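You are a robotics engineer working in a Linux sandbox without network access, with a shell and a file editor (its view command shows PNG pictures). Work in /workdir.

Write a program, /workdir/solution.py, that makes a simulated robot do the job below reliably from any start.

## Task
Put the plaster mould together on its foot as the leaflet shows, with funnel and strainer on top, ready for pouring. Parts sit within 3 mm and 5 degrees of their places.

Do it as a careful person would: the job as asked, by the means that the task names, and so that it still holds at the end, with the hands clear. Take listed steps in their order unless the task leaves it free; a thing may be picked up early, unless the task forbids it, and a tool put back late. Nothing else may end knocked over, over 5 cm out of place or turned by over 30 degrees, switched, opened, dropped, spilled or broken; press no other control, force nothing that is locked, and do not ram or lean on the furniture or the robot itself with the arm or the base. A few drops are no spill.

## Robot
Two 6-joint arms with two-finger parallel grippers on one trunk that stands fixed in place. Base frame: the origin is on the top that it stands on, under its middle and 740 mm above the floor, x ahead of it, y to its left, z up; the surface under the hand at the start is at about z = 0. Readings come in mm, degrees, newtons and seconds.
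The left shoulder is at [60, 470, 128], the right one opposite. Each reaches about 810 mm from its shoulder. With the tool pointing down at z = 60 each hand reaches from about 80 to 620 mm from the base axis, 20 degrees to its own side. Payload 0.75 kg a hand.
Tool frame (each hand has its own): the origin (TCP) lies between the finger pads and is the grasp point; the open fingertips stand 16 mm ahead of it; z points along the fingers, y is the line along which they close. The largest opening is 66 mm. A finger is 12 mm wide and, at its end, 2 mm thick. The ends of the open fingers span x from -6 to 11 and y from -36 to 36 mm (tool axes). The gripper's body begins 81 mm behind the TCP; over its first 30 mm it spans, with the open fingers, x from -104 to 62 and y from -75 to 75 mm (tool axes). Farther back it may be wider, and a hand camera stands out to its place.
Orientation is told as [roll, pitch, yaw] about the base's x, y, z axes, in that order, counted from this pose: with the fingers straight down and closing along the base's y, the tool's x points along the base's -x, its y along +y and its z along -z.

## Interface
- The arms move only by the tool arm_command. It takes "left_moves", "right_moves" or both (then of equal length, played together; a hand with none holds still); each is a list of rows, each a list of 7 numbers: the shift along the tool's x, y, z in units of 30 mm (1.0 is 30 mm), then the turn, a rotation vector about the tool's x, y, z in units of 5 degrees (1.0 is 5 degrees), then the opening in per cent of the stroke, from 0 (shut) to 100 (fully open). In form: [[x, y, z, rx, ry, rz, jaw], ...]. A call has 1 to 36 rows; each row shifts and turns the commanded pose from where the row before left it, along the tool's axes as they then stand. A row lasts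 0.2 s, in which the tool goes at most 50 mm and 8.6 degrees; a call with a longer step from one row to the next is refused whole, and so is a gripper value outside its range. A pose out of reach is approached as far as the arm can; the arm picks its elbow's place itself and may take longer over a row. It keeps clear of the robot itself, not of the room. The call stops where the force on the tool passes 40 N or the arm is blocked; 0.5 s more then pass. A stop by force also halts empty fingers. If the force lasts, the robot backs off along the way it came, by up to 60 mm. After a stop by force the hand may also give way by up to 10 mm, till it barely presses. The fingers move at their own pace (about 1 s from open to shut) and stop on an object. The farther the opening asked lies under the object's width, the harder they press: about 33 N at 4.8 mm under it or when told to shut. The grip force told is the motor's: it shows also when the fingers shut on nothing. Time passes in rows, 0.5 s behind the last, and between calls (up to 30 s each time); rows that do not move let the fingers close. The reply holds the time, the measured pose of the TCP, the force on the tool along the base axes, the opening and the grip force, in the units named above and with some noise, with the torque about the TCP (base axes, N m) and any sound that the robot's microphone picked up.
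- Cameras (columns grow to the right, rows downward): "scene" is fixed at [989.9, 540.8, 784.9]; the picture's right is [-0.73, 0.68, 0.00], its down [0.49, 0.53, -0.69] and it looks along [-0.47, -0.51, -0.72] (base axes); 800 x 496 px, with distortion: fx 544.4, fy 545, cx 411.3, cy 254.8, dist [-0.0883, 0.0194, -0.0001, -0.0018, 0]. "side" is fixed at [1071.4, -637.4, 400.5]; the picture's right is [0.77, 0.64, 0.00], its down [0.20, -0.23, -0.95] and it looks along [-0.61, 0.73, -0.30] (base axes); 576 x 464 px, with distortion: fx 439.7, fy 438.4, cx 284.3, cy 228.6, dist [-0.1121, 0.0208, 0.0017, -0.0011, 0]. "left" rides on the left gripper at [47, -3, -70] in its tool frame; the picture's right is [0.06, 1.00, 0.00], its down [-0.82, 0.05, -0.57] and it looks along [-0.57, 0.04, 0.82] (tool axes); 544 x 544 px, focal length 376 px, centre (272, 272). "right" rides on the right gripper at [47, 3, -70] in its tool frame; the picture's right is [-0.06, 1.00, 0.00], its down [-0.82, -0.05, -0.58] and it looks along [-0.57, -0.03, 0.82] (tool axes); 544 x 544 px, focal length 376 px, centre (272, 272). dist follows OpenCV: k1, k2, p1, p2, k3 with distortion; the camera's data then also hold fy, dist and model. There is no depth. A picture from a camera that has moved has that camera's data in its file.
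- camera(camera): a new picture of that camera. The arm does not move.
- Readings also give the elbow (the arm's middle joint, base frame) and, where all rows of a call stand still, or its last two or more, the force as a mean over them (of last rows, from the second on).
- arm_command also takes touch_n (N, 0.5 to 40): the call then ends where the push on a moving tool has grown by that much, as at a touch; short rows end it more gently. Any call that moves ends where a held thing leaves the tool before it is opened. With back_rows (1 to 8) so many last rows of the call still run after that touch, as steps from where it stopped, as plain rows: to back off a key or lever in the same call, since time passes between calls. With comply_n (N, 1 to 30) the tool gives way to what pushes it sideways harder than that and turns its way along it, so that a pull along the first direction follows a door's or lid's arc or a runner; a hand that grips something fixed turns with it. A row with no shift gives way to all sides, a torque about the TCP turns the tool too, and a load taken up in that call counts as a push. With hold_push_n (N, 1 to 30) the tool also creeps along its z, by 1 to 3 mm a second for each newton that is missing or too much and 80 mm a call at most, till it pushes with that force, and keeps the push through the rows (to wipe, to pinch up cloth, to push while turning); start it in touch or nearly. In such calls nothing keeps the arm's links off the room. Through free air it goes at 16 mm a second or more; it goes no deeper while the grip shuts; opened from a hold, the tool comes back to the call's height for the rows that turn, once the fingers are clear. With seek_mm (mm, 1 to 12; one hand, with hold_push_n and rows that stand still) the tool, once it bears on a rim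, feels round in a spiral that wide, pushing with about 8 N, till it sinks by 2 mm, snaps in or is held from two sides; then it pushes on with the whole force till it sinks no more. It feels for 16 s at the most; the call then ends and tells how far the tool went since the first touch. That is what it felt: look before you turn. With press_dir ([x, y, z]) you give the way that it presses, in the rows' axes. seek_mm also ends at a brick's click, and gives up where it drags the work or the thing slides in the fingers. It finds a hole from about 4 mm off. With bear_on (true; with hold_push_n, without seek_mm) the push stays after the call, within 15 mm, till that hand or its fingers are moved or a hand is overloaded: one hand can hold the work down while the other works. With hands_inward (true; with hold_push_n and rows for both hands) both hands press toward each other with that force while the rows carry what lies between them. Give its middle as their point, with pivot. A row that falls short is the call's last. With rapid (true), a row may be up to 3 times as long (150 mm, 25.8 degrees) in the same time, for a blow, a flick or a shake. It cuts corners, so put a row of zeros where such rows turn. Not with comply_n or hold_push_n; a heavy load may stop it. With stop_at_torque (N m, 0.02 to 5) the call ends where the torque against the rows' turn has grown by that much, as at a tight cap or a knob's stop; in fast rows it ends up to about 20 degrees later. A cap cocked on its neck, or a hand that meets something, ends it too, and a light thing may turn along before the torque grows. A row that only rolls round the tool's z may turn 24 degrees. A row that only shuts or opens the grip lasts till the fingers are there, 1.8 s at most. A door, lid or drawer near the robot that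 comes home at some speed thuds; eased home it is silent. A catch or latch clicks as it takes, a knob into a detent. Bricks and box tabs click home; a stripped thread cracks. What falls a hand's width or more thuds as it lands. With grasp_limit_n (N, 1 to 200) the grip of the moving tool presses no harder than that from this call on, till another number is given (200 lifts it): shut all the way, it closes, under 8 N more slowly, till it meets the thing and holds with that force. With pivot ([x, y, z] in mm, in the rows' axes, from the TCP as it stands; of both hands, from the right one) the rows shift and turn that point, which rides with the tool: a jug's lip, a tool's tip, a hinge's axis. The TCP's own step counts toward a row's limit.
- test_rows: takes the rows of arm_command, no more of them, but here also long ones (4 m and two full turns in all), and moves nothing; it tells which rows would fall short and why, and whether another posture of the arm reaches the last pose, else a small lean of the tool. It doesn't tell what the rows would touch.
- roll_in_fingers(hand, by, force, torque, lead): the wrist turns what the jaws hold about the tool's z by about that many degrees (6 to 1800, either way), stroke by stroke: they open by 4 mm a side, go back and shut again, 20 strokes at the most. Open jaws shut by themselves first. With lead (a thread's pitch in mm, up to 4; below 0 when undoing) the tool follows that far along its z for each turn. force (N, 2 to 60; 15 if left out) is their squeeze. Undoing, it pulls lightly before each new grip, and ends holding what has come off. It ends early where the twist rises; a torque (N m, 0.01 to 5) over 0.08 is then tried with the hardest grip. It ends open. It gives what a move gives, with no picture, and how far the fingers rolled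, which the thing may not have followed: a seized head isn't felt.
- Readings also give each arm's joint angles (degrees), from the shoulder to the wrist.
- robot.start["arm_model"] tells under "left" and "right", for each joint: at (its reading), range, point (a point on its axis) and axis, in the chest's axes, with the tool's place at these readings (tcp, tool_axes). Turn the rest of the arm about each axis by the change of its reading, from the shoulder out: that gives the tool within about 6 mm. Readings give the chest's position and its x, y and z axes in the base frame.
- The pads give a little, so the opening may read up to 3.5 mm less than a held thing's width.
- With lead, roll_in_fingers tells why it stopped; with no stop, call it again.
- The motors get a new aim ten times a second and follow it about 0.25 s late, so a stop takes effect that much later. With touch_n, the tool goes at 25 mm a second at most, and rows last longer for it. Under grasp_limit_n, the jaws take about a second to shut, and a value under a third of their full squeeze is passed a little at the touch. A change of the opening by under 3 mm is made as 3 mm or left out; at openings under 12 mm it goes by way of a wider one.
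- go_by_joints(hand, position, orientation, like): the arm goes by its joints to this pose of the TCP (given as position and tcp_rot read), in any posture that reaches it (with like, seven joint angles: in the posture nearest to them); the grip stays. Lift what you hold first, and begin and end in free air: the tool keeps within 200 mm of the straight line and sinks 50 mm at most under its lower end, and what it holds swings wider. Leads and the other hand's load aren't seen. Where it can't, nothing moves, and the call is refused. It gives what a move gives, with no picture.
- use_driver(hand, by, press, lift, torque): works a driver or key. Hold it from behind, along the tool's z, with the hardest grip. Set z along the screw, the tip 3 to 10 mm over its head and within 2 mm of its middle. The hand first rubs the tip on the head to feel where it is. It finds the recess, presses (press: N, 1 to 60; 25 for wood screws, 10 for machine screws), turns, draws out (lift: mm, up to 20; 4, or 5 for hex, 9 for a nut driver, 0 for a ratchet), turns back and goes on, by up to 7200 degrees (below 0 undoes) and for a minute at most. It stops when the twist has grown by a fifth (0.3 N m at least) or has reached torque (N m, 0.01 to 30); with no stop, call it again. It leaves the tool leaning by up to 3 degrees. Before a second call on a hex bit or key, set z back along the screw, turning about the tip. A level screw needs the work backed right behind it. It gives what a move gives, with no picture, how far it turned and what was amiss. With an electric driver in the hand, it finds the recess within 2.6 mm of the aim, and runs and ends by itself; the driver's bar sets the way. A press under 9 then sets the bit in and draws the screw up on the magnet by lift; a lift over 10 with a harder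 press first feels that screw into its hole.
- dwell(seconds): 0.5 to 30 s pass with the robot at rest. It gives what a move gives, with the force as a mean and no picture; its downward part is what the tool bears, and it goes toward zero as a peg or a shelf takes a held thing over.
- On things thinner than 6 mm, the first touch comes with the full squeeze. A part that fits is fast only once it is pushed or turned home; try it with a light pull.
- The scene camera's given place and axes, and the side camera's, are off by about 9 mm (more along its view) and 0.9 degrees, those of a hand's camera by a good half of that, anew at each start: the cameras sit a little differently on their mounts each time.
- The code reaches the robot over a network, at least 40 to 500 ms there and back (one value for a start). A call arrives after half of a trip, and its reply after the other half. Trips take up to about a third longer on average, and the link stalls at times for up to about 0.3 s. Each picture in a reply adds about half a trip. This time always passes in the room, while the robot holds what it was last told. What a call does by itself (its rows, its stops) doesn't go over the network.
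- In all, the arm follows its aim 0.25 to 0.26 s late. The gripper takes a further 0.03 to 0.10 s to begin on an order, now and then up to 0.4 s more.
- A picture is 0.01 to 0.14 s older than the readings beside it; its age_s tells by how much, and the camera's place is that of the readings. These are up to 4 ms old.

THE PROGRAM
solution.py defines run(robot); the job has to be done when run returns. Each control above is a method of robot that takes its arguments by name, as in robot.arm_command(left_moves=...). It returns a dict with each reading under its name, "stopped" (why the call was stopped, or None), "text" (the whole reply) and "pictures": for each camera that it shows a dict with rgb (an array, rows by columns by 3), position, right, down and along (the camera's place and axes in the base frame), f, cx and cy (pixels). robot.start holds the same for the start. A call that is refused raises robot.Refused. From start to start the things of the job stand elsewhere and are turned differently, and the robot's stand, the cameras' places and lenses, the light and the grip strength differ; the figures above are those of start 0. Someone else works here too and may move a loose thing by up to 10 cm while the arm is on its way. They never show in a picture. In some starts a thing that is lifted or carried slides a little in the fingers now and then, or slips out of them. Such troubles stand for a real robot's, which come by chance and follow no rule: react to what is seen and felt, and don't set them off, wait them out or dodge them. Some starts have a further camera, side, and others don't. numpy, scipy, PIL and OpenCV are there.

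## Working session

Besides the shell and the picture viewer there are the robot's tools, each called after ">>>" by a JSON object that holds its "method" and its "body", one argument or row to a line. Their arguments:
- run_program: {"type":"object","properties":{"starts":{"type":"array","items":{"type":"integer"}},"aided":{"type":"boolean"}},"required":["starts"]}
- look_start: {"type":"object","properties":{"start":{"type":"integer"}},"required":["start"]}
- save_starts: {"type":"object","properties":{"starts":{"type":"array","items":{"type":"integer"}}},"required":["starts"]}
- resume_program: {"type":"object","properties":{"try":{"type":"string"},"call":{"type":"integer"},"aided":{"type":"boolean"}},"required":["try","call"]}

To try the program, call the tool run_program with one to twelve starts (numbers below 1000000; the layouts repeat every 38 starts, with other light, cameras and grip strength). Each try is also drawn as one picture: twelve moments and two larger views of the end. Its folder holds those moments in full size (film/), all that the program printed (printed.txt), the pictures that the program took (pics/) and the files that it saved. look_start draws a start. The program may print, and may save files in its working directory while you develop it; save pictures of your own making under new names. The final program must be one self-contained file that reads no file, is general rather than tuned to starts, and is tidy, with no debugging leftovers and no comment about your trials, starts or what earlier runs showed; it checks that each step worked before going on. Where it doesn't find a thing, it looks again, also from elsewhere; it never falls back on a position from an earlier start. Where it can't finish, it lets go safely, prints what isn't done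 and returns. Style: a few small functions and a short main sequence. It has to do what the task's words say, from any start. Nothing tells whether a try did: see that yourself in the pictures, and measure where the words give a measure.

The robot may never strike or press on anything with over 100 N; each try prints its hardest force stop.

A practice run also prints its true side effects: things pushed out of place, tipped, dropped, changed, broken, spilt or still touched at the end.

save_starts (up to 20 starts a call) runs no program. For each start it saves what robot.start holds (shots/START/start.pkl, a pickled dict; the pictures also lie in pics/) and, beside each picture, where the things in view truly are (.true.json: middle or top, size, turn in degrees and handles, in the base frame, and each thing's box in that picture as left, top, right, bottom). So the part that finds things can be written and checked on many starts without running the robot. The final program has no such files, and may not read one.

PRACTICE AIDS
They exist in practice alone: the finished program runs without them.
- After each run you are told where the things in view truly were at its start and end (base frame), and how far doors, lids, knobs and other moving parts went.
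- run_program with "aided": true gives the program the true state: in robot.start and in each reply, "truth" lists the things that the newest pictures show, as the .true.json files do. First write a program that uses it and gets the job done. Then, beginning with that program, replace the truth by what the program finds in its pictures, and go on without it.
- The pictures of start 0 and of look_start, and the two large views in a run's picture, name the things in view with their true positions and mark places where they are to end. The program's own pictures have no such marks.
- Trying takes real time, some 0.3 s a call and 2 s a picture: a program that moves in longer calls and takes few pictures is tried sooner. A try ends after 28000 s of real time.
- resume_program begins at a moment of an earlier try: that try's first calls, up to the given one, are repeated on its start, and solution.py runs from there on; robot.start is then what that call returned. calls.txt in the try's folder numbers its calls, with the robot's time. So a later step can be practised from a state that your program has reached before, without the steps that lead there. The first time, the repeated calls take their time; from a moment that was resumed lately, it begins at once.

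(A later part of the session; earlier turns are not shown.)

```bash
cd /workdir; ls -la . src dev runs; cat b.sh; cat src/10_math.py src/20_shapes.py
```

```text
.:
total 60
drwxr-xr-x  9 agent agent 4096 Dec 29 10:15 .
drwxr-xr-x 22 root  root  4096 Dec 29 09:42 ..
-rwxr-xr-x  1 agent agent   44 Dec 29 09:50 b.sh
drwxr-xr-x  2 agent agent 4096 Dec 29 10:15 dev
-rw-r--r--  1 agent agent  757 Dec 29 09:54 mont.py
drwxr-xr-x  2 agent agent 4096 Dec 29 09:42 pics
drwxr-xr-x  7 agent agent 4096 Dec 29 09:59 runs
drwxr-xr-x 40 agent agent 4096 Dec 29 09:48 shots
-rw-r--r--  1 agent agent 6985 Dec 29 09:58 solution.py
drwxr-xr-x  2 agent agent 4096 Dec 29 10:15 src
drwxr-xr-x  3 agent agent 4096 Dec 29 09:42 start0
-rw-r--r--  1 agent agent  395 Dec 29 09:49 truth.py
drwxr-xr-x  2 agent agent 4096 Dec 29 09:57 v

dev:
total 68
drwxr-xr-x 2 agent agent 4096 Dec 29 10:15 .
drwxr-xr-x 9 agent agent 4096 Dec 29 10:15 ..
-rw-r--r-- 1 agent agent 1557 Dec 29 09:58 e1.py
-rw-r--r-- 1 agent agent 5428 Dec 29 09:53 explib.py
-rw-r--r-- 1 agent agent 6981 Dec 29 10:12 finger.pkl
-rw-r--r-- 1 agent agent 3873 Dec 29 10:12 g_finger.py
-rw-r--r-- 1 agent agent 2334 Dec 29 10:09 g_rest.py
-rw-r--r-- 1 agent agent 2195 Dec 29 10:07 g_wall.py
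-rw-r--r-- 1 agent agent 7588 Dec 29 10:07 geo.py
-rw-r--r-- 1 agent agent 1562 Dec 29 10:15 lib.py
-rw-r--r-- 1 agent agent  812 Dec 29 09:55 t.py
-rw-r--r-- 1 agent agent  472 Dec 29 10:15 t1.py
-rw-r--r-- 1 agent agent 2504 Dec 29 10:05 wall.pkl
-rw-r--r-- 1 agent agent 2504 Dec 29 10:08 wall2.pkl

runs:
total 28
drwxr-xr-x 7 agent agent 4096 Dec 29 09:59 .
drwxr-xr-x 9 agent agent 4096 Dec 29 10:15 ..
drwxr-xr-x 3 agent agent 4096 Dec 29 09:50 003_start16
drwxr-xr-x 4 agent agent 4096 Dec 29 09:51 004_start0
drwxr-xr-x 4 agent agent 4096 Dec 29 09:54 005_start0
drwxr-xr-x 4 agent agent 4096 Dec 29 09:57 006_start0
drwxr-xr-x 4 agent agent 4096 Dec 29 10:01 007_start16

src:
total 36
drwxr-xr-x 2 agent agent  4096 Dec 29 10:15 .
drwxr-xr-x 9 agent agent  4096 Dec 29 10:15 ..
-rw-r--r-- 1 agent agent  2009 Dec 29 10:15 10_math.py
-rw-r--r-- 1 agent agent  6902 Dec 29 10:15 20_shapes.py
-rw-r--r-- 1 agent agent 13295 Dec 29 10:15 30_vision.py
#!/bin/bash
cat "$@" > /workdir/solution.py
"""Puts the plaster vase mould together on its foot, in the order of its leaflet.

Parts are found by fitting their edges to pictures. One hand carries a part while the
other hand's camera watches and steers it into place. Units: mm, degrees, newtons.
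"""
import cv2
import numpy as np
from scipy.spatial.transform import Rotation

# ---------------------------------------------------------------- poses

UP = np.array([0.0, 0.0, 1.0])
inv = np.linalg.inv
norm = np.linalg.norm


def shift(x=0.0, y=0.0, z=0.0):
    pose = np.eye(4)
    pose[:3, 3] = x, y, z
    return pose


def turn(axis, degrees):
    i, j = {"x": (1, 2), "y": (2, 0), "z": (0, 1)}[axis]
    pose = np.eye(4)
    pose[i, i] = pose[j, j] = np.cos(np.radians(degrees))
    pose[j, i] = np.sin(np.radians(degrees))
    pose[i, j] = -pose[j, i]
    return pose


def make_pose(axes, position):
    pose = shift(*position)
    pose[:3, :3] = axes
    return pose


def rotation(vector):
    return cv2.Rodrigues(np.radians(np.asarray(vector, float)))[0]


def rotation_vector(axes):
    return Rotation.from_matrix(axes[:3, :3]).as_rotvec(degrees=True)


def apply(pose, points):
    return np.asarray(points, float) @ pose[:3, :3].T + pose[:3, 3]


def nudged(pose, step, pivot):
    """The pose shifted by step[:3] and turned about the pivot by the rotation vector step[3:]."""
    axes = rotation(step[3:])
    return make_pose(axes @ pose[:3, :3], axes @ (pose[:3, 3] - pivot) + pivot + step[:3])


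def step_between(start, end, pivot):
    """The step with which nudged() turns start into end."""
    motion = end @ inv(start)
    return np.r_[apply(motion, pivot) - pivot, rotation_vector(motion)]


def unit(vector):
    return vector / (norm(vector, axis=-1, keepdims=True) + 1e-12)


def bearing(vector):
    return np.degrees(np.arctan2(vector[1], vector[0]))


def wrap(degrees, period=360):
    return (degrees + period / 2) % period - period / 2


def tilt_of(pose):
    return np.degrees(np.arccos(np.clip(pose[2, 2], -1, 1)))


# ---------------------------------------------------------------- shapes of the parts

def line(start, end, spacing=2.5):
    """Points along an edge, each followed by the edge's direction."""
    start, end = np.array(start, float), np.array(end, float)
    count = max(1, round(norm(end - start) / spacing))
    points = start + (end - start) * (np.arange(count)[:, None] + 0.5) / count
    return np.hstack([points, np.tile(unit(end - start), (count, 1))])


def ring(radius, z, half_angle):
    count = round(np.radians(2 * half_angle) * radius / 2.5)
    angle = np.radians(half_angle) * ((2 * np.arange(count) + 1) / count - 1)
    cos, sin = np.cos(angle), np.sin(angle)
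    return np.column_stack([radius * cos, radius * sin, z + 0 * cos, -sin, cos, 0 * cos])


def box_edges(low, high):
    corners = [np.where([k & 1, k & 2, k & 4], high, low) for k in range(8)]
    return [line(corners[k], corners[k | bit]) for k in range(8) for bit in (1, 2, 4) if not k & bit]


class Shape:
    """A turned part: its (radius, height) profile, the corners of it that show as rings, and
    the stretches of it that show as an outline. Lugs and handles are boxes."""

    def __init__(self, name, colour, profile, rings, sides, boxes=(), lines=(), half_angle=180, spin=None):
        self.name, self.colour, self.half_angle, self.spin = name, colour, half_angle, spin
        self.profile, self.sides, self.boxes = np.array(profile, float), sides, np.array(boxes, float)
        self.fixed_edges = np.vstack([ring(*profile[i], half_angle) for i in rings] + list(lines)
                                     + [edge for box in boxes for edge in box_edges(*box)])
        rims = [ring(r, z, half_angle)[:, :3] for r, z in profile if r > 1]
        self.hull = np.vstack(rims + [self.fixed_edges[:, :3]])
        self.middle = (self.hull.min(0) + self.hull.max(0)) / 2
        self.radius = norm(self.hull - self.middle, axis=1).max()
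        section = np.zeros((400, 300), np.uint8)
        cv2.fillPoly(section, [np.round((self.profile + [0, 2]) * 64).astype(np.int32)], 1, shift=4)
        self.depth = cv2.distanceTransform(section, cv2.DIST_L2, 3) / 4

    def contains(self, points):
        x, y, z = np.moveaxis(points, -1, 0)
        radius = np.hypot(x, y)
        rows, columns = np.clip(z * 4 + 8.5, 0, 399).astype(int), np.minimum(radius * 4 + 0.5, 299).astype(int)
        inside = self.depth[rows, columns] > 0.45
        if self.half_angle < 180:
            key = np.maximum(0, 3.1 - 0.8 * abs(radius - KEY_RADIUS))
            inside &= 0.866 * x - 0.5 * abs(y) > 0.45 - np.sign(y) * key
        for low, high in self.boxes:
            inside |= ((points > low + 0.3) & (points < high - 0.3)).all(-1)
        return inside

    def edges(self, eye):
        """The fixed edges, and the outline of the round faces as seen from the eye."""
        found = [self.fixed_edges]
        for i in self.sides:
            (r0, z0), (r1, z1) = self.profile[i], self.profile[i + 1]
            cos = (r0 - (r1 - r0) / (z1 - z0) * (z0 - eye[2])) / max(np.hypot(eye[0], eye[1]), 1e-6)
            for sign in (-1, 1) if abs(cos) < 1 else ():
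                angle = wrap(bearing(eye) + sign * np.degrees(np.arccos(cos)))
                if abs(angle) < self.half_angle:
                    found.append(line(*apply(turn("z", angle), [(r0, 0, z0), (r1, 0, z1)])))
        return np.vstack(found)


KEY_RADIUS = 40.8
WALL_PROFILE = [(50.9, 0), (50.9, 66.2), (46.9, 66.2), (46.9, 88.1), (44.85, 90), (23.1, 90), (20.9, 88),
                (20.9, 83.1), (16.4, 83.1), (16.3, 76), (17.5, 70), (20.3, 62), (24.3, 55), (28.3, 48),
                (31, 42), (32.1, 36), (31.7, 30), (30.3, 22), (27.9, 15), (23.3, 7), (17.7, 0)]


def wall_face_edges(side, key_width):
    """The edges of one joint face of a wall: its groove (side -1) or its tongue (side 1)."""
    def at(radius, z, height=0.0):
        return apply(turn("z", 60 * side), (radius, height - 0.15 * side, z))

    inner, outer = KEY_RADIUS - key_width, KEY_RADIUS + key_width
    outline = WALL_PROFILE[:4], [(inner, 90)] + WALL_PROFILE[5:] + [(inner, 0), (inner, 90)]
    edges = [line(at(*a), at(*b)) for chain in outline for a, b in zip(chain, chain[1:])]
    edges += [line(at(KEY_RADIUS, 0, 3.1), at(KEY_RADIUS, 90, 3.1)), line(at(outer, 0), at(outer, 66))]
    return edges + [line(at(r, z), at(KEY_RADIUS, z, 3.1)) for r in (inner, outer) for z in (0, 90)]


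FOOT = Shape("foot", "cream", [(0, 0), (66, 0), (66, 28.3), (64.5, 30), (54.1, 30), (52, 28), (52, 20), (0, 20)],
             rings=[1, 2, 3, 4, 5, 6], sides=[1])
WALL = Shape("wall", "white", WALL_PROFILE, rings=[0, 1, 2, 3, 4, 5, 8, 20], sides=[0, 2], half_angle=59.8,
             lines=wall_face_edges(-1, 4.2) + wall_face_edges(1, 3.8), spin=360)
HOOP = Shape("hoop", "red", [(48.3, 0), (50.8, 0), (50.8, 18), (48.4, 18)], rings=[0, 1, 2, 3], sides=[1], spin=180,
             boxes=[((50.5, -6.2, 1.5), (73, 6.2, 16.5)), ((-73, -6.2, 1.5), (-50.5, 6.2, 16.5))])
COLLAR = Shape("collar", "white", [(14.2, 0), (19.5, 0), (20, 6.5), (29, 6.5), (29, 29.3), (28.4, 30.5),
                                   (15.6, 30.5), (14.2, 29)], rings=[0, 1, 3, 4, 5, 6], sides=[3])
FUNNEL = Shape("funnel", "blue", [(9.7, 0), (12, 0), (13.4, 4.2), (13.4, 20.1), (21.1, 20.1), (41, 50), (41, 64),
                                  (38, 64), (38, 51), (18.5, 23), (9.7, 22)],
               rings=[0, 1, 3, 4, 5, 6, 7], sides=[1, 2, 4, 5])
STRAINER = Shape("strainer", "grey", [(0, 0), (34.6, 0), (34.6, 11.5), (43, 11.5), (43, 13.9), (32.3, 13.9),
                                      (31.9, 1), (0, 1)], rings=[1, 3, 4, 5, 6], sides=[1], spin=360,
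                 boxes=[((42.6, -5.9, 13.3), (91.7, 5.9, 21))])


class Gripper:
    """The room that a gripper takes at some opening, in its tool frame."""
    middle, radius = np.array([0.0, 0.0, -70.0]), 150.0

    def __init__(self, width, margin):
        self.width, self.margin = width, margin

    def contains(self, points):
        x, y, z = np.moveaxis(points, -1, 0)
        back, out, margin = 16 - z, abs(y) - self.width / 2, self.margin
        finger = ((back > -margin) & (back < 100) & (out > -margin) & (out < np.minimum(2 + 0.45 * back, 34) + margin)
                  & (x > -1.4 - 0.36 * back - margin) & (x < np.minimum(8.7 + 0.21 * back, 22) + margin))
        knuckle = (z < -30) & (z > -85) & (out > -margin) & (out < 34 + margin) & (x > 0) & (x < 24 + margin)
        body = (z < -78) & (abs(y) < np.where(z > -112, 70, 35)) & (abs(x + 5) < 35)
        return finger | knuckle | body


class Thing:
    """A shape at a pose. sd tells how far off that pose may be: x, y, z, then turns about them."""

    def __init__(self, shape, pose, sd=None):
        self.shape, self.pose, self.sd, self.score = shape, pose, sd, 0.0

    @property
    def pivot(self):
        return apply(self.pose, self.shape.middle)
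```

```bash
cd /workdir; cat src/30_vision.py; cat dev/lib.py; cat dev/explib.py; cat truth.py mont.py
```

```text
# ---------------------------------------------------------------- fitting shapes to pictures

class View:
    """A picture without distortion, and the pose of its camera (x right, y down, z along)."""

    def __init__(self, picture):
        self.rgb = np.ascontiguousarray(picture["rgb"])
        self.focus = np.array([picture["f"], picture.get("fy", picture["f"])], float)
        self.centre = np.array([picture["cx"], picture["cy"]]) - 0.5
        if "dist" in picture:
            lens = np.array([[self.focus[0], 0, self.centre[0]], [0, self.focus[1], self.centre[1]], [0, 0, 1]])
            self.rgb = cv2.undistort(self.rgb, lens, np.array(picture["dist"], float))
        left, _, right = np.linalg.svd(np.column_stack([picture[axis] for axis in ("right", "down", "along")]))
        self.pose = make_pose(left @ right, picture["position"])
        self.size = np.array(self.rgb.shape[1::-1])
        self.smooth = cv2.GaussianBlur(self.rgb.astype(np.float32), (0, 0), 0.75)
        self.grain = max(0.5, float(np.median(abs(np.diff(self.smooth, axis=1)))))
        self.sd, self.lever, self.blockers, self.cache = None, np.zeros(3), [], {}

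    @property
    def pivot(self):
        return apply(self.pose, self.lever)

    def project(self, points):
        local = (points - self.pose[:3, 3]) @ self.pose[:3, :3]
        return local[..., :2] / np.maximum(local[..., 2:], 1.0) * self.focus + self.centre

    def rays(self, pixels):
        return np.insert((pixels - self.centre) / self.focus, 2, 1.0, axis=-1) @ self.pose[:3, :3].T

    def ground(self, pixels, height):
        rays = self.rays(np.asarray(pixels, float))
        return self.pose[:3, 3] + rays * (height - self.pose[2, 3]) / np.minimum(rays[..., 2:], -1e-3)

    def shows(self, pixels, border=3):
        return ((pixels > border) & (pixels < self.size - 1 - border)).all(-1)

    def trace(self, pose, edges):
        """Where edges at this pose lie in the picture, and the picture's directions across them."""
        pixels = self.project(apply(pose, edges[:, :3]))
        along = self.project(apply(pose, edges[:, :3] + 0.1 * edges[:, 3:])) - pixels
        return pixels, unit(along)[:, ::-1] * [-1, 1]

    def sample(self, pixels, across, offsets, sideways=0.0):
        spots = (pixels + across[:, ::-1] * [-sideways, sideways])[:, None] + across[:, None] * offsets[:, None]
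        spots = spots.astype(np.float32)
        return cv2.remap(self.smooth, spots[..., 0], spots[..., 1], cv2.INTER_CUBIC, borderMode=cv2.BORDER_REPLICATE)

    def steps_across(self, pixels, across, span):
        """The offsets at which the colour steps, within span of each pixel, and how clearly (0 to 1)."""
        offsets = np.arange(-span - 1, span + 1.1, 0.5)
        colours = sum(self.sample(pixels, across, offsets, sideways) for sideways in (-1.3, 0, 1.3)) / 3
        slope = norm(colours[:, 2:] - colours[:, :-2], axis=2) / 1.73
        where, strength = peaks(slope, offsets[1:-1])
        return where, np.clip((strength - 1.5 * self.grain) / (5 + 2 * self.grain), 0, 3) ** 0.5


def peaks(curves, offsets):
    """The refined place and the height of each local maximum; the height is 0 elsewhere."""
    before, here, after = curves[:, :-2], curves[:, 1:-1], curves[:, 2:]
    fine = 0.5 * (before - after) / np.minimum(before - 2 * here + after, -1e-6)
    return (offsets[1:-1] + np.clip(fine, -0.5, 0.5) * (offsets[1] - offsets[0]),
            np.where((here > before) & (here >= after), here, 0))


def hidden(points, eye, blockers):
    """Which of the points the blockers hide from the eye."""
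    result = np.zeros(len(points), bool)
    for blocker in blockers:
        shape, local = blocker.shape, inv(blocker.pose)
        starts, end = apply(local, points), apply(local, eye)
        ways = unit(end - starts)
        nearest = ((shape.middle - starts) * ways).sum(1)
        half = np.sqrt(np.maximum(shape.radius ** 2 - ((shape.middle - starts) ** 2).sum(1) + nearest ** 2, 0))
        first, last = np.maximum(nearest - half, 0.8), np.minimum(nearest + half, norm(end - starts, axis=1) - 8)
        test = np.flatnonzero((last > first) & ~result)
        if len(test):
            along = np.linspace(first[test], last[test], 110, axis=1, dtype=np.float32)[..., None]
            spots = starts[test, None].astype(np.float32) + ways[test, None].astype(np.float32) * along
            result[test] = shape.contains(spots).any(1)
    return result


def visible_edges(view, thing, others=()):
    eye = view.pose[:3, 3]
    edges = thing.shape.edges(apply(inv(thing.pose), eye))
    points = apply(thing.pose, edges[:, :3])
    not_end_on = abs(((edges[:, 3:] @ thing.pose[:3, :3].T) * unit(eye - points)).sum(1)) < 0.93
    keep = not_end_on & view.shows(view.project(points))
    grippers = [Thing(blocker.shape, view.pose @ blocker.pose) for blocker in view.blockers]
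    blockers = [thing] + [other for other in others if other is not thing] + grippers
    return edges[keep][~hidden(points[keep], eye, blockers)]


def edge_equations(view, thing, edges, span):
    """The colour steps near each edge point, and how the point moves in the picture with a
    small shift of the thing or a turn of it about the origin."""
    pixels, across = view.trace(thing.pose, edges)
    points = apply(thing.pose, edges[:, :3])
    local = (points - view.pose[:3, 3]) @ view.pose[:3, :3]
    pull = across * view.focus / local[:, 2:]
    pull = np.column_stack([pull, -(pull * local[:, :2]).sum(1) / local[:, 2]]) @ view.pose[:3, :3].T
    where, clear = view.steps_across(pixels, across, span)
    return points, pull, where, clear * view.shows(pixels)[:, None]


def adjust(views, things, spans, priors=None, edges=None, others=()):
    """Moves those views and things that have an sd till the edges lie on the pictures, looking
    spans pixels far, round by round. Each thing's score becomes the share of its edges found."""
    free = [item for item in [*views, *things] if item.sd is not None]
    priors = priors or [item.pose for item in free]
    edges = edges or [[visible_edges(view, thing, [*things, *others]) for thing in things] for view in views]
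    pairs = [(v, t, e) for v, row in zip(views, edges) for t, e in zip(things, row) if len(e) > 5]
    stiffness = np.concatenate([item.sd for item in free]).astype(float) ** -2
    for thing in things:
        thing.score = 0.0
    if not pairs:
        return
    for span in spans:
        blocks = []
        for view, thing, seen in pairs:
            points, pull, where, clear = edge_equations(view, thing, seen, span)
            signs = [(item is thing) - (item is view) for item in free]
            slope = np.hstack([sign * np.hstack([pull, np.radians(np.cross(points - item.pivot, pull))])
                               for sign, item in zip(signs, free)])
            blocks.append((slope, where, clear, np.full(len(points), things.index(thing))))
        slope, where, clear, owner = (np.concatenate(column) for column in zip(*blocks))
        drift = np.concatenate([step_between(prior, item.pose, item.pivot) for prior, item in zip(priors, free)])
        step, rows = np.zeros(len(drift)), np.arange(len(slope))
        for width in np.array([0.6, 0.45, 0.33, 0.25]) * span:
            misses = where - (slope @ step)[:, None]
            best = (clear / (1 + (misses / (1.5 * width)) ** 2)).argmax(1)
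            miss, found = misses[rows, best], np.minimum(clear[rows, best], 1)
            weight = found / (1 + (miss / width) ** 2) ** 2 / max(1.0, 2 * width) ** 2
            step = np.linalg.solve((slope.T * weight) @ slope + np.diag(stiffness),
                                   (slope.T * weight) @ where[rows, best] - stiffness * drift)
        for k, item in enumerate(free):
            item.pose = nudged(item.pose, step[6 * k:6 * k + 6], item.pivot)
    for k, thing in enumerate(things):
        thing.score = float((found * np.exp(-miss ** 2))[owner == k].sum() / max(30, (owner == k).sum()))


def edge_maps(view):
    """For each of eight directions, how clearly the colour steps that way at each pixel."""
    if "edges" not in view.cache:
        blurred = cv2.GaussianBlur(view.smooth, (0, 0), 0.8)
        dx, dy = cv2.Sobel(blurred, -1, 1, 0) / 8, cv2.Sobel(blurred, -1, 0, 1) / 8
        total = np.sqrt((dx ** 2 + dy ** 2).mean(2)) + 1e-6
        clear = np.clip((total - view.grain) / (4 + view.grain), 0, 1.5) ** 0.7
        maps = [np.sqrt(((dx * np.cos(a) + dy * np.sin(a)) ** 2).mean(2)) / total for a in np.arange(8) * np.pi / 8]
        view.cache["edges"] = [(clear * share ** 6).astype(np.float32) for share in maps]
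    return view.cache["edges"]


def sum_of_shifts(maps, pixels, reach):
    """The mean of maps[k] at pixels[k] + shift, for all shifts up to reach."""
    total = np.zeros((2 * reach + 1, 2 * reach + 1), np.float32)
    for layer, (x, y) in zip(maps, np.round(pixels).astype(int) - reach):
        window = layer[max(y, 0):max(y + 2 * reach + 1, 0), max(x, 0):max(x + 2 * reach + 1, 0)]
        total[max(-y, 0):max(-y, 0) + window.shape[0], max(-x, 0):max(-x, 0) + window.shape[1]] += window
    return total / max(len(pixels), 1)


def edge_shifts(view, things, edges, reach):
    """How well the things' edges lie on the picture, for all shifts up to reach."""
    pixels, across = (np.vstack(x) for x in zip(*[view.trace(t.pose, e) for t, e in zip(things, edges)]))
    directions = np.round(np.arctan2(across[:, 1], across[:, 0]) * 8 / np.pi).astype(int) % 8
    return sum_of_shifts([edge_maps(view)[k] for k in directions], pixels, reach)


def sideways_step(view, point, pixels):
    """The step that moves a point by so many pixels in the picture."""
    depth = (point - view.pose[:3, 3]) @ view.pose[:3, 2]
    return np.r_[view.pose[:3, :2] @ (pixels / view.focus * depth), 0, 0, 0]


def track(view, things, reach, others=(), tries=6):
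    """Fits one free view to fixed things, or one free thing to a view, from up to reach mm off."""
    free = view if view.sd is not None else things[0]
    prior, scene = free.pose, [*things, *others]
    edges = [visible_edges(view, thing, scene) for thing in things]
    counts = np.array([len(seen) for seen in edges])
    if counts.sum() < 20:
        return 0.0
    centre = np.vstack([apply(t.pose, e[:, :3]) for t, e in zip(things, edges)]).mean(0)
    pixels = int(min(90, reach * view.focus[0] / norm(centre - view.pose[:3, 3])) + 2)
    scores = cv2.GaussianBlur(edge_shifts(view, things, edges, pixels), (0, 0), 1.5)
    offset = sideways_step(view, centre, np.array(cv2.minMaxLoc(scores)[3]) - pixels) * (-1 if free is view else 1)
    dice, results = np.random.default_rng(0), []
    for attempt in range(tries):
        jitter = dice.normal(size=6) * np.r_[1, 1, 1, np.minimum(free.sd[3:], 3)] * (attempt > 1)
        jitter[:3] += view.pose[:3, 2] * dice.normal() * min(reach / 3, 6) * (attempt > 1)
        free.pose = nudged(prior, offset * (attempt != 1) + jitter, centre)
        adjust([view], things, (9, 6, 4, 3, 2), [prior], [edges])
        results.append((counts @ [thing.score for thing in things], free.pose))
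    free.pose = max(results, key=lambda result: result[0])[1]
    adjust([view], things, (3, 2, 2), [prior], others=others)
    return counts @ [thing.score for thing in things] / counts.sum()


FINGER_EDGES = [((8.85, 2.19, 15), (13.93, 12.88, -10)), ((-0.37, -0.09, 15.8), (7.13, -0.09, 15.8)),
                ((-1.87, 0.1, 14), (-16.01, 4.04, -25))]


def fit_mount(view, mount, width):
    """The camera's true pose in the tool frame, from the outline of the dark fingers in its
    picture, and the share of that outline found."""
    sides = [np.vstack([line(*np.add(ends, (0, width / 2, 0)) * (1, side, 1), 1.0) for ends in FINGER_EDGES])
             for side in (-1, 1)]
    cores = np.repeat([(4, -width / 2 - 2, 0), (4, width / 2 + 2, 0)], len(sides[0]), axis=0)
    edges, fingers, stiffness = np.vstack(sides), Thing(None, np.eye(4)), np.array([4, 4, 6, 0.4, 0.4, 0.4]) ** -2
    view.pose, rows = mount, np.arange(len(edges))
    for span in (50, 35, 25, 15, 10, 6, 4, 3):
        pixels, across = view.trace(fingers.pose, edges)
        outward = np.sign(((pixels - view.project(cores)) * across).sum(1))[:, None]
        offsets = np.arange(-span - 3, span + 3.1, 0.5)
        grey = view.sample(pixels, across * outward, offsets).mean(2)
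        where, rise = peaks((grey[:, 7:-5] - grey[:, 5:-7]) * (grey[:, :-12] < 90), offsets[6:-6])
        best = (rise * np.exp(-0.5 * (where / span) ** 2)).argmax(1)
        target, found = where[rows, best], (rise[rows, best] > 4) & view.shows(pixels)
        points, pull = edge_equations(view, fingers, edges, 1)[:2]
        slope = -outward * np.hstack([pull, np.radians(np.cross(points - view.pose[:3, 3], pull))])
        drift, step = step_between(mount, view.pose, view.pose[:3, 3]), np.zeros(6)
        for _ in range(5):
            weight = found / ((span / 5) ** 2 + (target - slope @ step) ** 2)
            step = np.linalg.solve((slope.T * weight) @ slope + np.diag(stiffness),
                                   (slope.T * weight) @ target - stiffness * drift)
        view.pose = nudged(view.pose, step, view.pose[:3, 3])
    return view.pose, np.mean(found & (abs(target - slope @ step) < 0.7))


import sys,glob,pickle,time
sys.path.insert(0,'/workdir')
from truth import truth,start
from mont import mont
for f in sorted(glob.glob('/workdir/src/[1-8]*.py')): exec(compile(open(f).read(),f,'exec'))
SH={'mould foot':(FOOT,(0,0,15),0),'mould wall':(WALL,(12.6,25.2,45),60),'mould hoop':(HOOP,(0,0,9),0),'pouring collar':(COLLAR,(0,0,15.25),0),'slip funnel':(FUNNEL,(0,0,32),0),'slip strainer':(STRAINER,(26,0,10.5),0)}
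def tthing(t):
    sh,c,y=SH[t['name']]
    R=turn('z',t['yaw'])@turn('x',180 if t['tilt']>170 else 0)
    return Thing(sh,shift(*t['centre'])@R@shift(*-np.array(c))@turn('z',y))
def tthings(tr,flat=True): return [tthing(t) for t in tr if t['name'] in SH and (not flat or t['tilt'] in(0,180))]
def overlay(view,things,size=None,crop=True,col=(0,255,0)):
    U=[view.project(apply(t.pose,visible_edges(view,t,things)[:,:3])) for t in things];uv=np.vstack(U)
    if size and crop and len(uv): c=(uv.min(0)+uv.max(0))/2;k=size/((uv.max(0)-uv.min(0)).max()+24);S=(size,size)
    else: k=(size or view.size[0])/view.size[0];c=(view.size-1)/2;S=tuple((view.size*k).astype(int).tolist())
    o=np.array(S)/2-k*c
    im=cv2.warpAffine(view.rgb,np.array([[k,0,o[0]],[0,k,o[1]]]),S,flags=cv2.INTER_CUBIC)
    for q in uv*k+o: cv2.circle(im,tuple(np.round(q*16).astype(int).tolist()),11,col,-1,cv2.LINE_AA,4)
    return im
def readpose(r,side): return shift(*r[side+'_position'])@make_pose(Rotation.from_euler('xyz',r[side+'_tcp_rot'],degrees=True).as_matrix()@np.diag([-1.,1,-1]),(0,0,0))
np.set_printoptions(suppress=True,linewidth=200,precision=2)
import numpy as np, pickle, time
from scipy.spatial.transform import Rotation as Rot
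R0=np.diag([-1.,1.,-1.])
def rpy2R(r): return Rot.from_euler('xyz',r,degrees=True).as_matrix()@R0
def R2rpy(R): return Rot.from_matrix(R@R0).as_euler('xyz',degrees=True)
LOG=[]
def slim(r):
    return {k:v for k,v in r.items()}
class Arm:
    def __init__(s,robot,side):
        s.robot=robot; s.side=side; s.r=robot.start; s.jaw=100
        s.cp=s.p.copy(); s.cR=s.R.copy()
    @property
    def p(s): return np.array(s.r[s.side+'_position'],float)
    @property
    def R(s): return rpy2R(s.r[s.side+'_tcp_rot'])
    def rows(s,p0,Ra,p,R,step=40,turn=7.5):
        rv=Rot.from_matrix(Ra.T@R).as_rotvec(degrees=True)
        n=int(max(1,np.ceil(np.linalg.norm(p-p0)/step),np.ceil(np.linalg.norm(rv)/turn)))
        out=[];Rc=Ra
        dR=Rot.from_rotvec(rv/n,degrees=True).as_matrix()
        for i in range(n):
            out.append([*(Rc.T@(p-p0)/n/30),*(rv/n/5),s.jaw]); Rc=Rc@dR
        return [[float(x) for x in r] for r in out]
    def go(s,p,R,base='cmd',**kw):
        p=np.array(p,float)
        rows=s.rows(s.cp,s.cR,p,R) if base=='cmd' else s.rows(s.p,s.R,p,R)
        for i in range(0,len(rows),36):
            s.r=s.robot.arm_command(**{s.side+'_moves':rows[i:i+36]},**kw)
        s.cp=p;s.cR=R
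        print(s.side,'go',p.round(1),R2rpy(R).round(1),'->',s.p,s.r[s.side+'_tcp_rot'],s.r[s.side+'_contact_force'],s.r['stopped'],list(s.r.get('pictures',{})), s.r['time'])
        return s.r
    def look(s,tag,cam=None):
        r=s.robot.camera(camera=cam or s.side)
        LOG.append((tag,r))
        return r
def save(): pickle.dump(LOG,open('log.pkl','wb'))
CAM={'left':(np.array([47,-3,-70.]),np.array([[0.06,1,0],[-0.82,0.05,-0.57],[-0.57,0.04,0.82]]).T),
     'right':(np.array([47,3,-70.]),np.array([[-0.06,1,0],[-0.82,-0.05,-0.58],[-0.57,-0.03,0.82]]).T)}
def aim(side,target,dist,rpy):
    R=rpy2R(rpy); c,A=CAM[side]
    return np.array(target,float)-R@A[:,2]*dist-R@c,R
def Rz(a): a=np.radians(a);c,s=np.cos(a),np.sin(a); return np.array([[c,-s,0],[s,c,0],[0,0,1.]])
def Ry(a): a=np.radians(a);c,s=np.cos(a),np.sin(a); return np.array([[c,0,s],[0,1.,0],[-s,0,c]])
def Rx(a): a=np.radians(a);c,s=np.cos(a),np.sin(a); return np.array([[1.,0,0],[0,c,-s],[0,s,c]])
LO=np.array([-175,-104,2,-175,-105,-175.]);HI=np.array([175,70,178,175,126,175.])
def fk(side,q):
    g=1 if side=='right' else -1
    A=Rz(g*q[0])@Ry(q[1]); p=np.array([60,-470*g,128.])+A@[60,0,300]
    A=A@Ry(q[2]); p=p+A@[0,0,300.]
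    A=A@Rz(g*q[3])@Ry(q[4])@Rz(g*q[5])
    return p+A[:,2]*199.8,A
def ik(side,p,R,flip=False):
    g=1 if side=='right' else -1
    w=np.array(p)-R[:,2]*199.8-[60,-470*g,128.]
    az=np.degrees(np.arctan2(w[1],w[0])); r=np.hypot(w[0],w[1]); d=np.linalg.norm(w)
    a,b=np.hypot(60,300),300.
    if d>=a+b: return None
    A=np.degrees(np.arccos((a*a+d*d-b*b)/(2*a*d))); B=np.degrees(np.arccos((b*b+d*d-a*a)/(2*b*d)))
    t=np.degrees(np.arctan2(r,w[2])); q2=t-A-11.31; q23=t+B
    M=(Rz(az)@Ry(q23)).T@R
    s=-1 if flip else 1
    q5=s*np.degrees(np.arccos(np.clip(M[2,2],-1,1))); q4=np.degrees(np.arctan2(s*M[1,2],s*M[0,2])); q6=np.degrees(np.arctan2(s*M[2,1],-s*M[2,0]))
    return np.array([g*az,q2,q23-q2,g*q4,q5,g*q6])
def margin(q): return -99 if q is None else min((q-LO).min(),(HI-q).min())
def campose(side,eye,target,roll=0):
    "tool pose with the camera at eye looking at target; roll 0 = fingers hang below the view axis"
    c,A=CAM[side]; U,_,V=np.linalg.svd(A); A=U@V
    z=np.array(target,float)-eye; z/=np.linalg.norm(z)
    x=np.cross([0,0,1.],z); x/=np.linalg.norm(x); y=np.cross(z,x)
    C=np.column_stack([x,y,z])@Rz(roll); R=C@A.T
    return np.array(eye)-R@c,R
def path_ok(side,p0,Ra,p1,Rb):
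    rv=Rot.from_matrix(Ra.T@Rb).as_rotvec(); m=99; last=None
    for t in np.linspace(0,1,25):
        q=ik(side,p0+(p1-p0)*t,Ra@Rot.from_rotvec(rv*t).as_matrix()); m=min(m,margin(q))
        if q is not None and last is not None and abs(q-last).max()>60: m=-50
        last=q
    return m
def goj(arm,q1):
    "joint-interpolated path by rows"
    q0=ik(arm.side,arm.cp,arm.cR); q1=np.array(q1,float)
    n=1
    while True:
        P=[fk(arm.side,q0+(q1-q0)*t) for t in np.linspace(0,1,n+1)]
        if all(np.linalg.norm(a[0]-b[0])<38 and np.degrees(Rot.from_matrix(a[1].T@b[1]).magnitude())<7.4 for a,b in zip(P,P[1:])): break
        n+=1
    rows=[];p0,Ra=arm.cp,arm.cR
    for p,R in P[1:]:
        rows+=arm.rows(p0,Ra,p,R,45,8.4); p0,Ra=p,R
    for i in range(0,len(rows),36):
        arm.r=arm.robot.arm_command(**{arm.side+'_moves':rows[i:i+36]})
    arm.cp,arm.cR=P[-1]
    print(arm.side,'goj',arm.cp.round(1),R2rpy(arm.cR).round(1),'->',arm.p,arm.r[arm.side+'_tcp_rot'],arm.r[arm.side+'_contact_force'],arm.r['stopped'], arm.r['time'])
def bestview(side,t,n,d,qprev=None,minz=120):
    n=np.array(n,float);n/=np.linalg.norm(n);best=None
    for roll in range(-180,180,10):
        p,R=campose(side,np.array(t)+n*d,t,roll); q=ik(side,p,R)
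        if margin(q)<3: continue
        low=min((p+R@[x,y,-81])[2] for x in(-104,62) for y in(-75,75))
        if low<minz: continue
        c=-min(margin(q),20)+abs(q[3])*.1+abs(q[5])*.03+R[2,2]*10
        if best is None or c<best[0]: best=(c,p,R,q,roll)
    return best
def view(arm,tag,t,n,d,minz=120):
    b=bestview(arm.side,t,n,d,minz=minz)
    if b is None: print('no view',tag); return
    goj(arm,b[3]); r=arm.look(tag); r['read']=arm.r
import json,os,pickle
def truth(s):
    T={}
    for c in ['scene','side','left','right']:
        f=f'/workdir/shots/{s}/pics/000_{c}.true.json'
        if os.path.exists(f):
            for t in json.load(open(f))['things']:
                T.setdefault((t['name'],tuple(t['centre'])),t)
    return list(T.values())
def start(s): return pickle.load(open(f'/workdir/shots/{s}/start.pkl','rb'))
import sys
from PIL import Image, ImageDraw
def mont(ims,out,cols=3,scale=1,labels=None):
    ims=[Image.open(m) if isinstance(m,str) else (m if isinstance(m,Image.Image) else Image.fromarray(m)) for m in ims]
    ims=[m.convert('RGB').resize((int(m.width*scale),int(m.height*scale)),Image.LANCZOS) for m in ims]
    w=max(m.width for m in ims);h=max(m.height for m in ims)
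    W=Image.new('RGB',(w*min(cols,len(ims)),h*((len(ims)+cols-1)//cols)))
    for i,m in enumerate(ims):
        if labels: ImageDraw.Draw(m).text((4,4),str(labels[i]),fill=(255,0,255))
        W.paste(m,((i%cols)*w,(i//cols)*h))
    W.save(out)
if __name__=='__main__':
    mont(sys.argv[4:],sys.argv[1],int(sys.argv[2]),float(sys.argv[3]),[s.split('/')[-1] for s in sys.argv[4:]])
```

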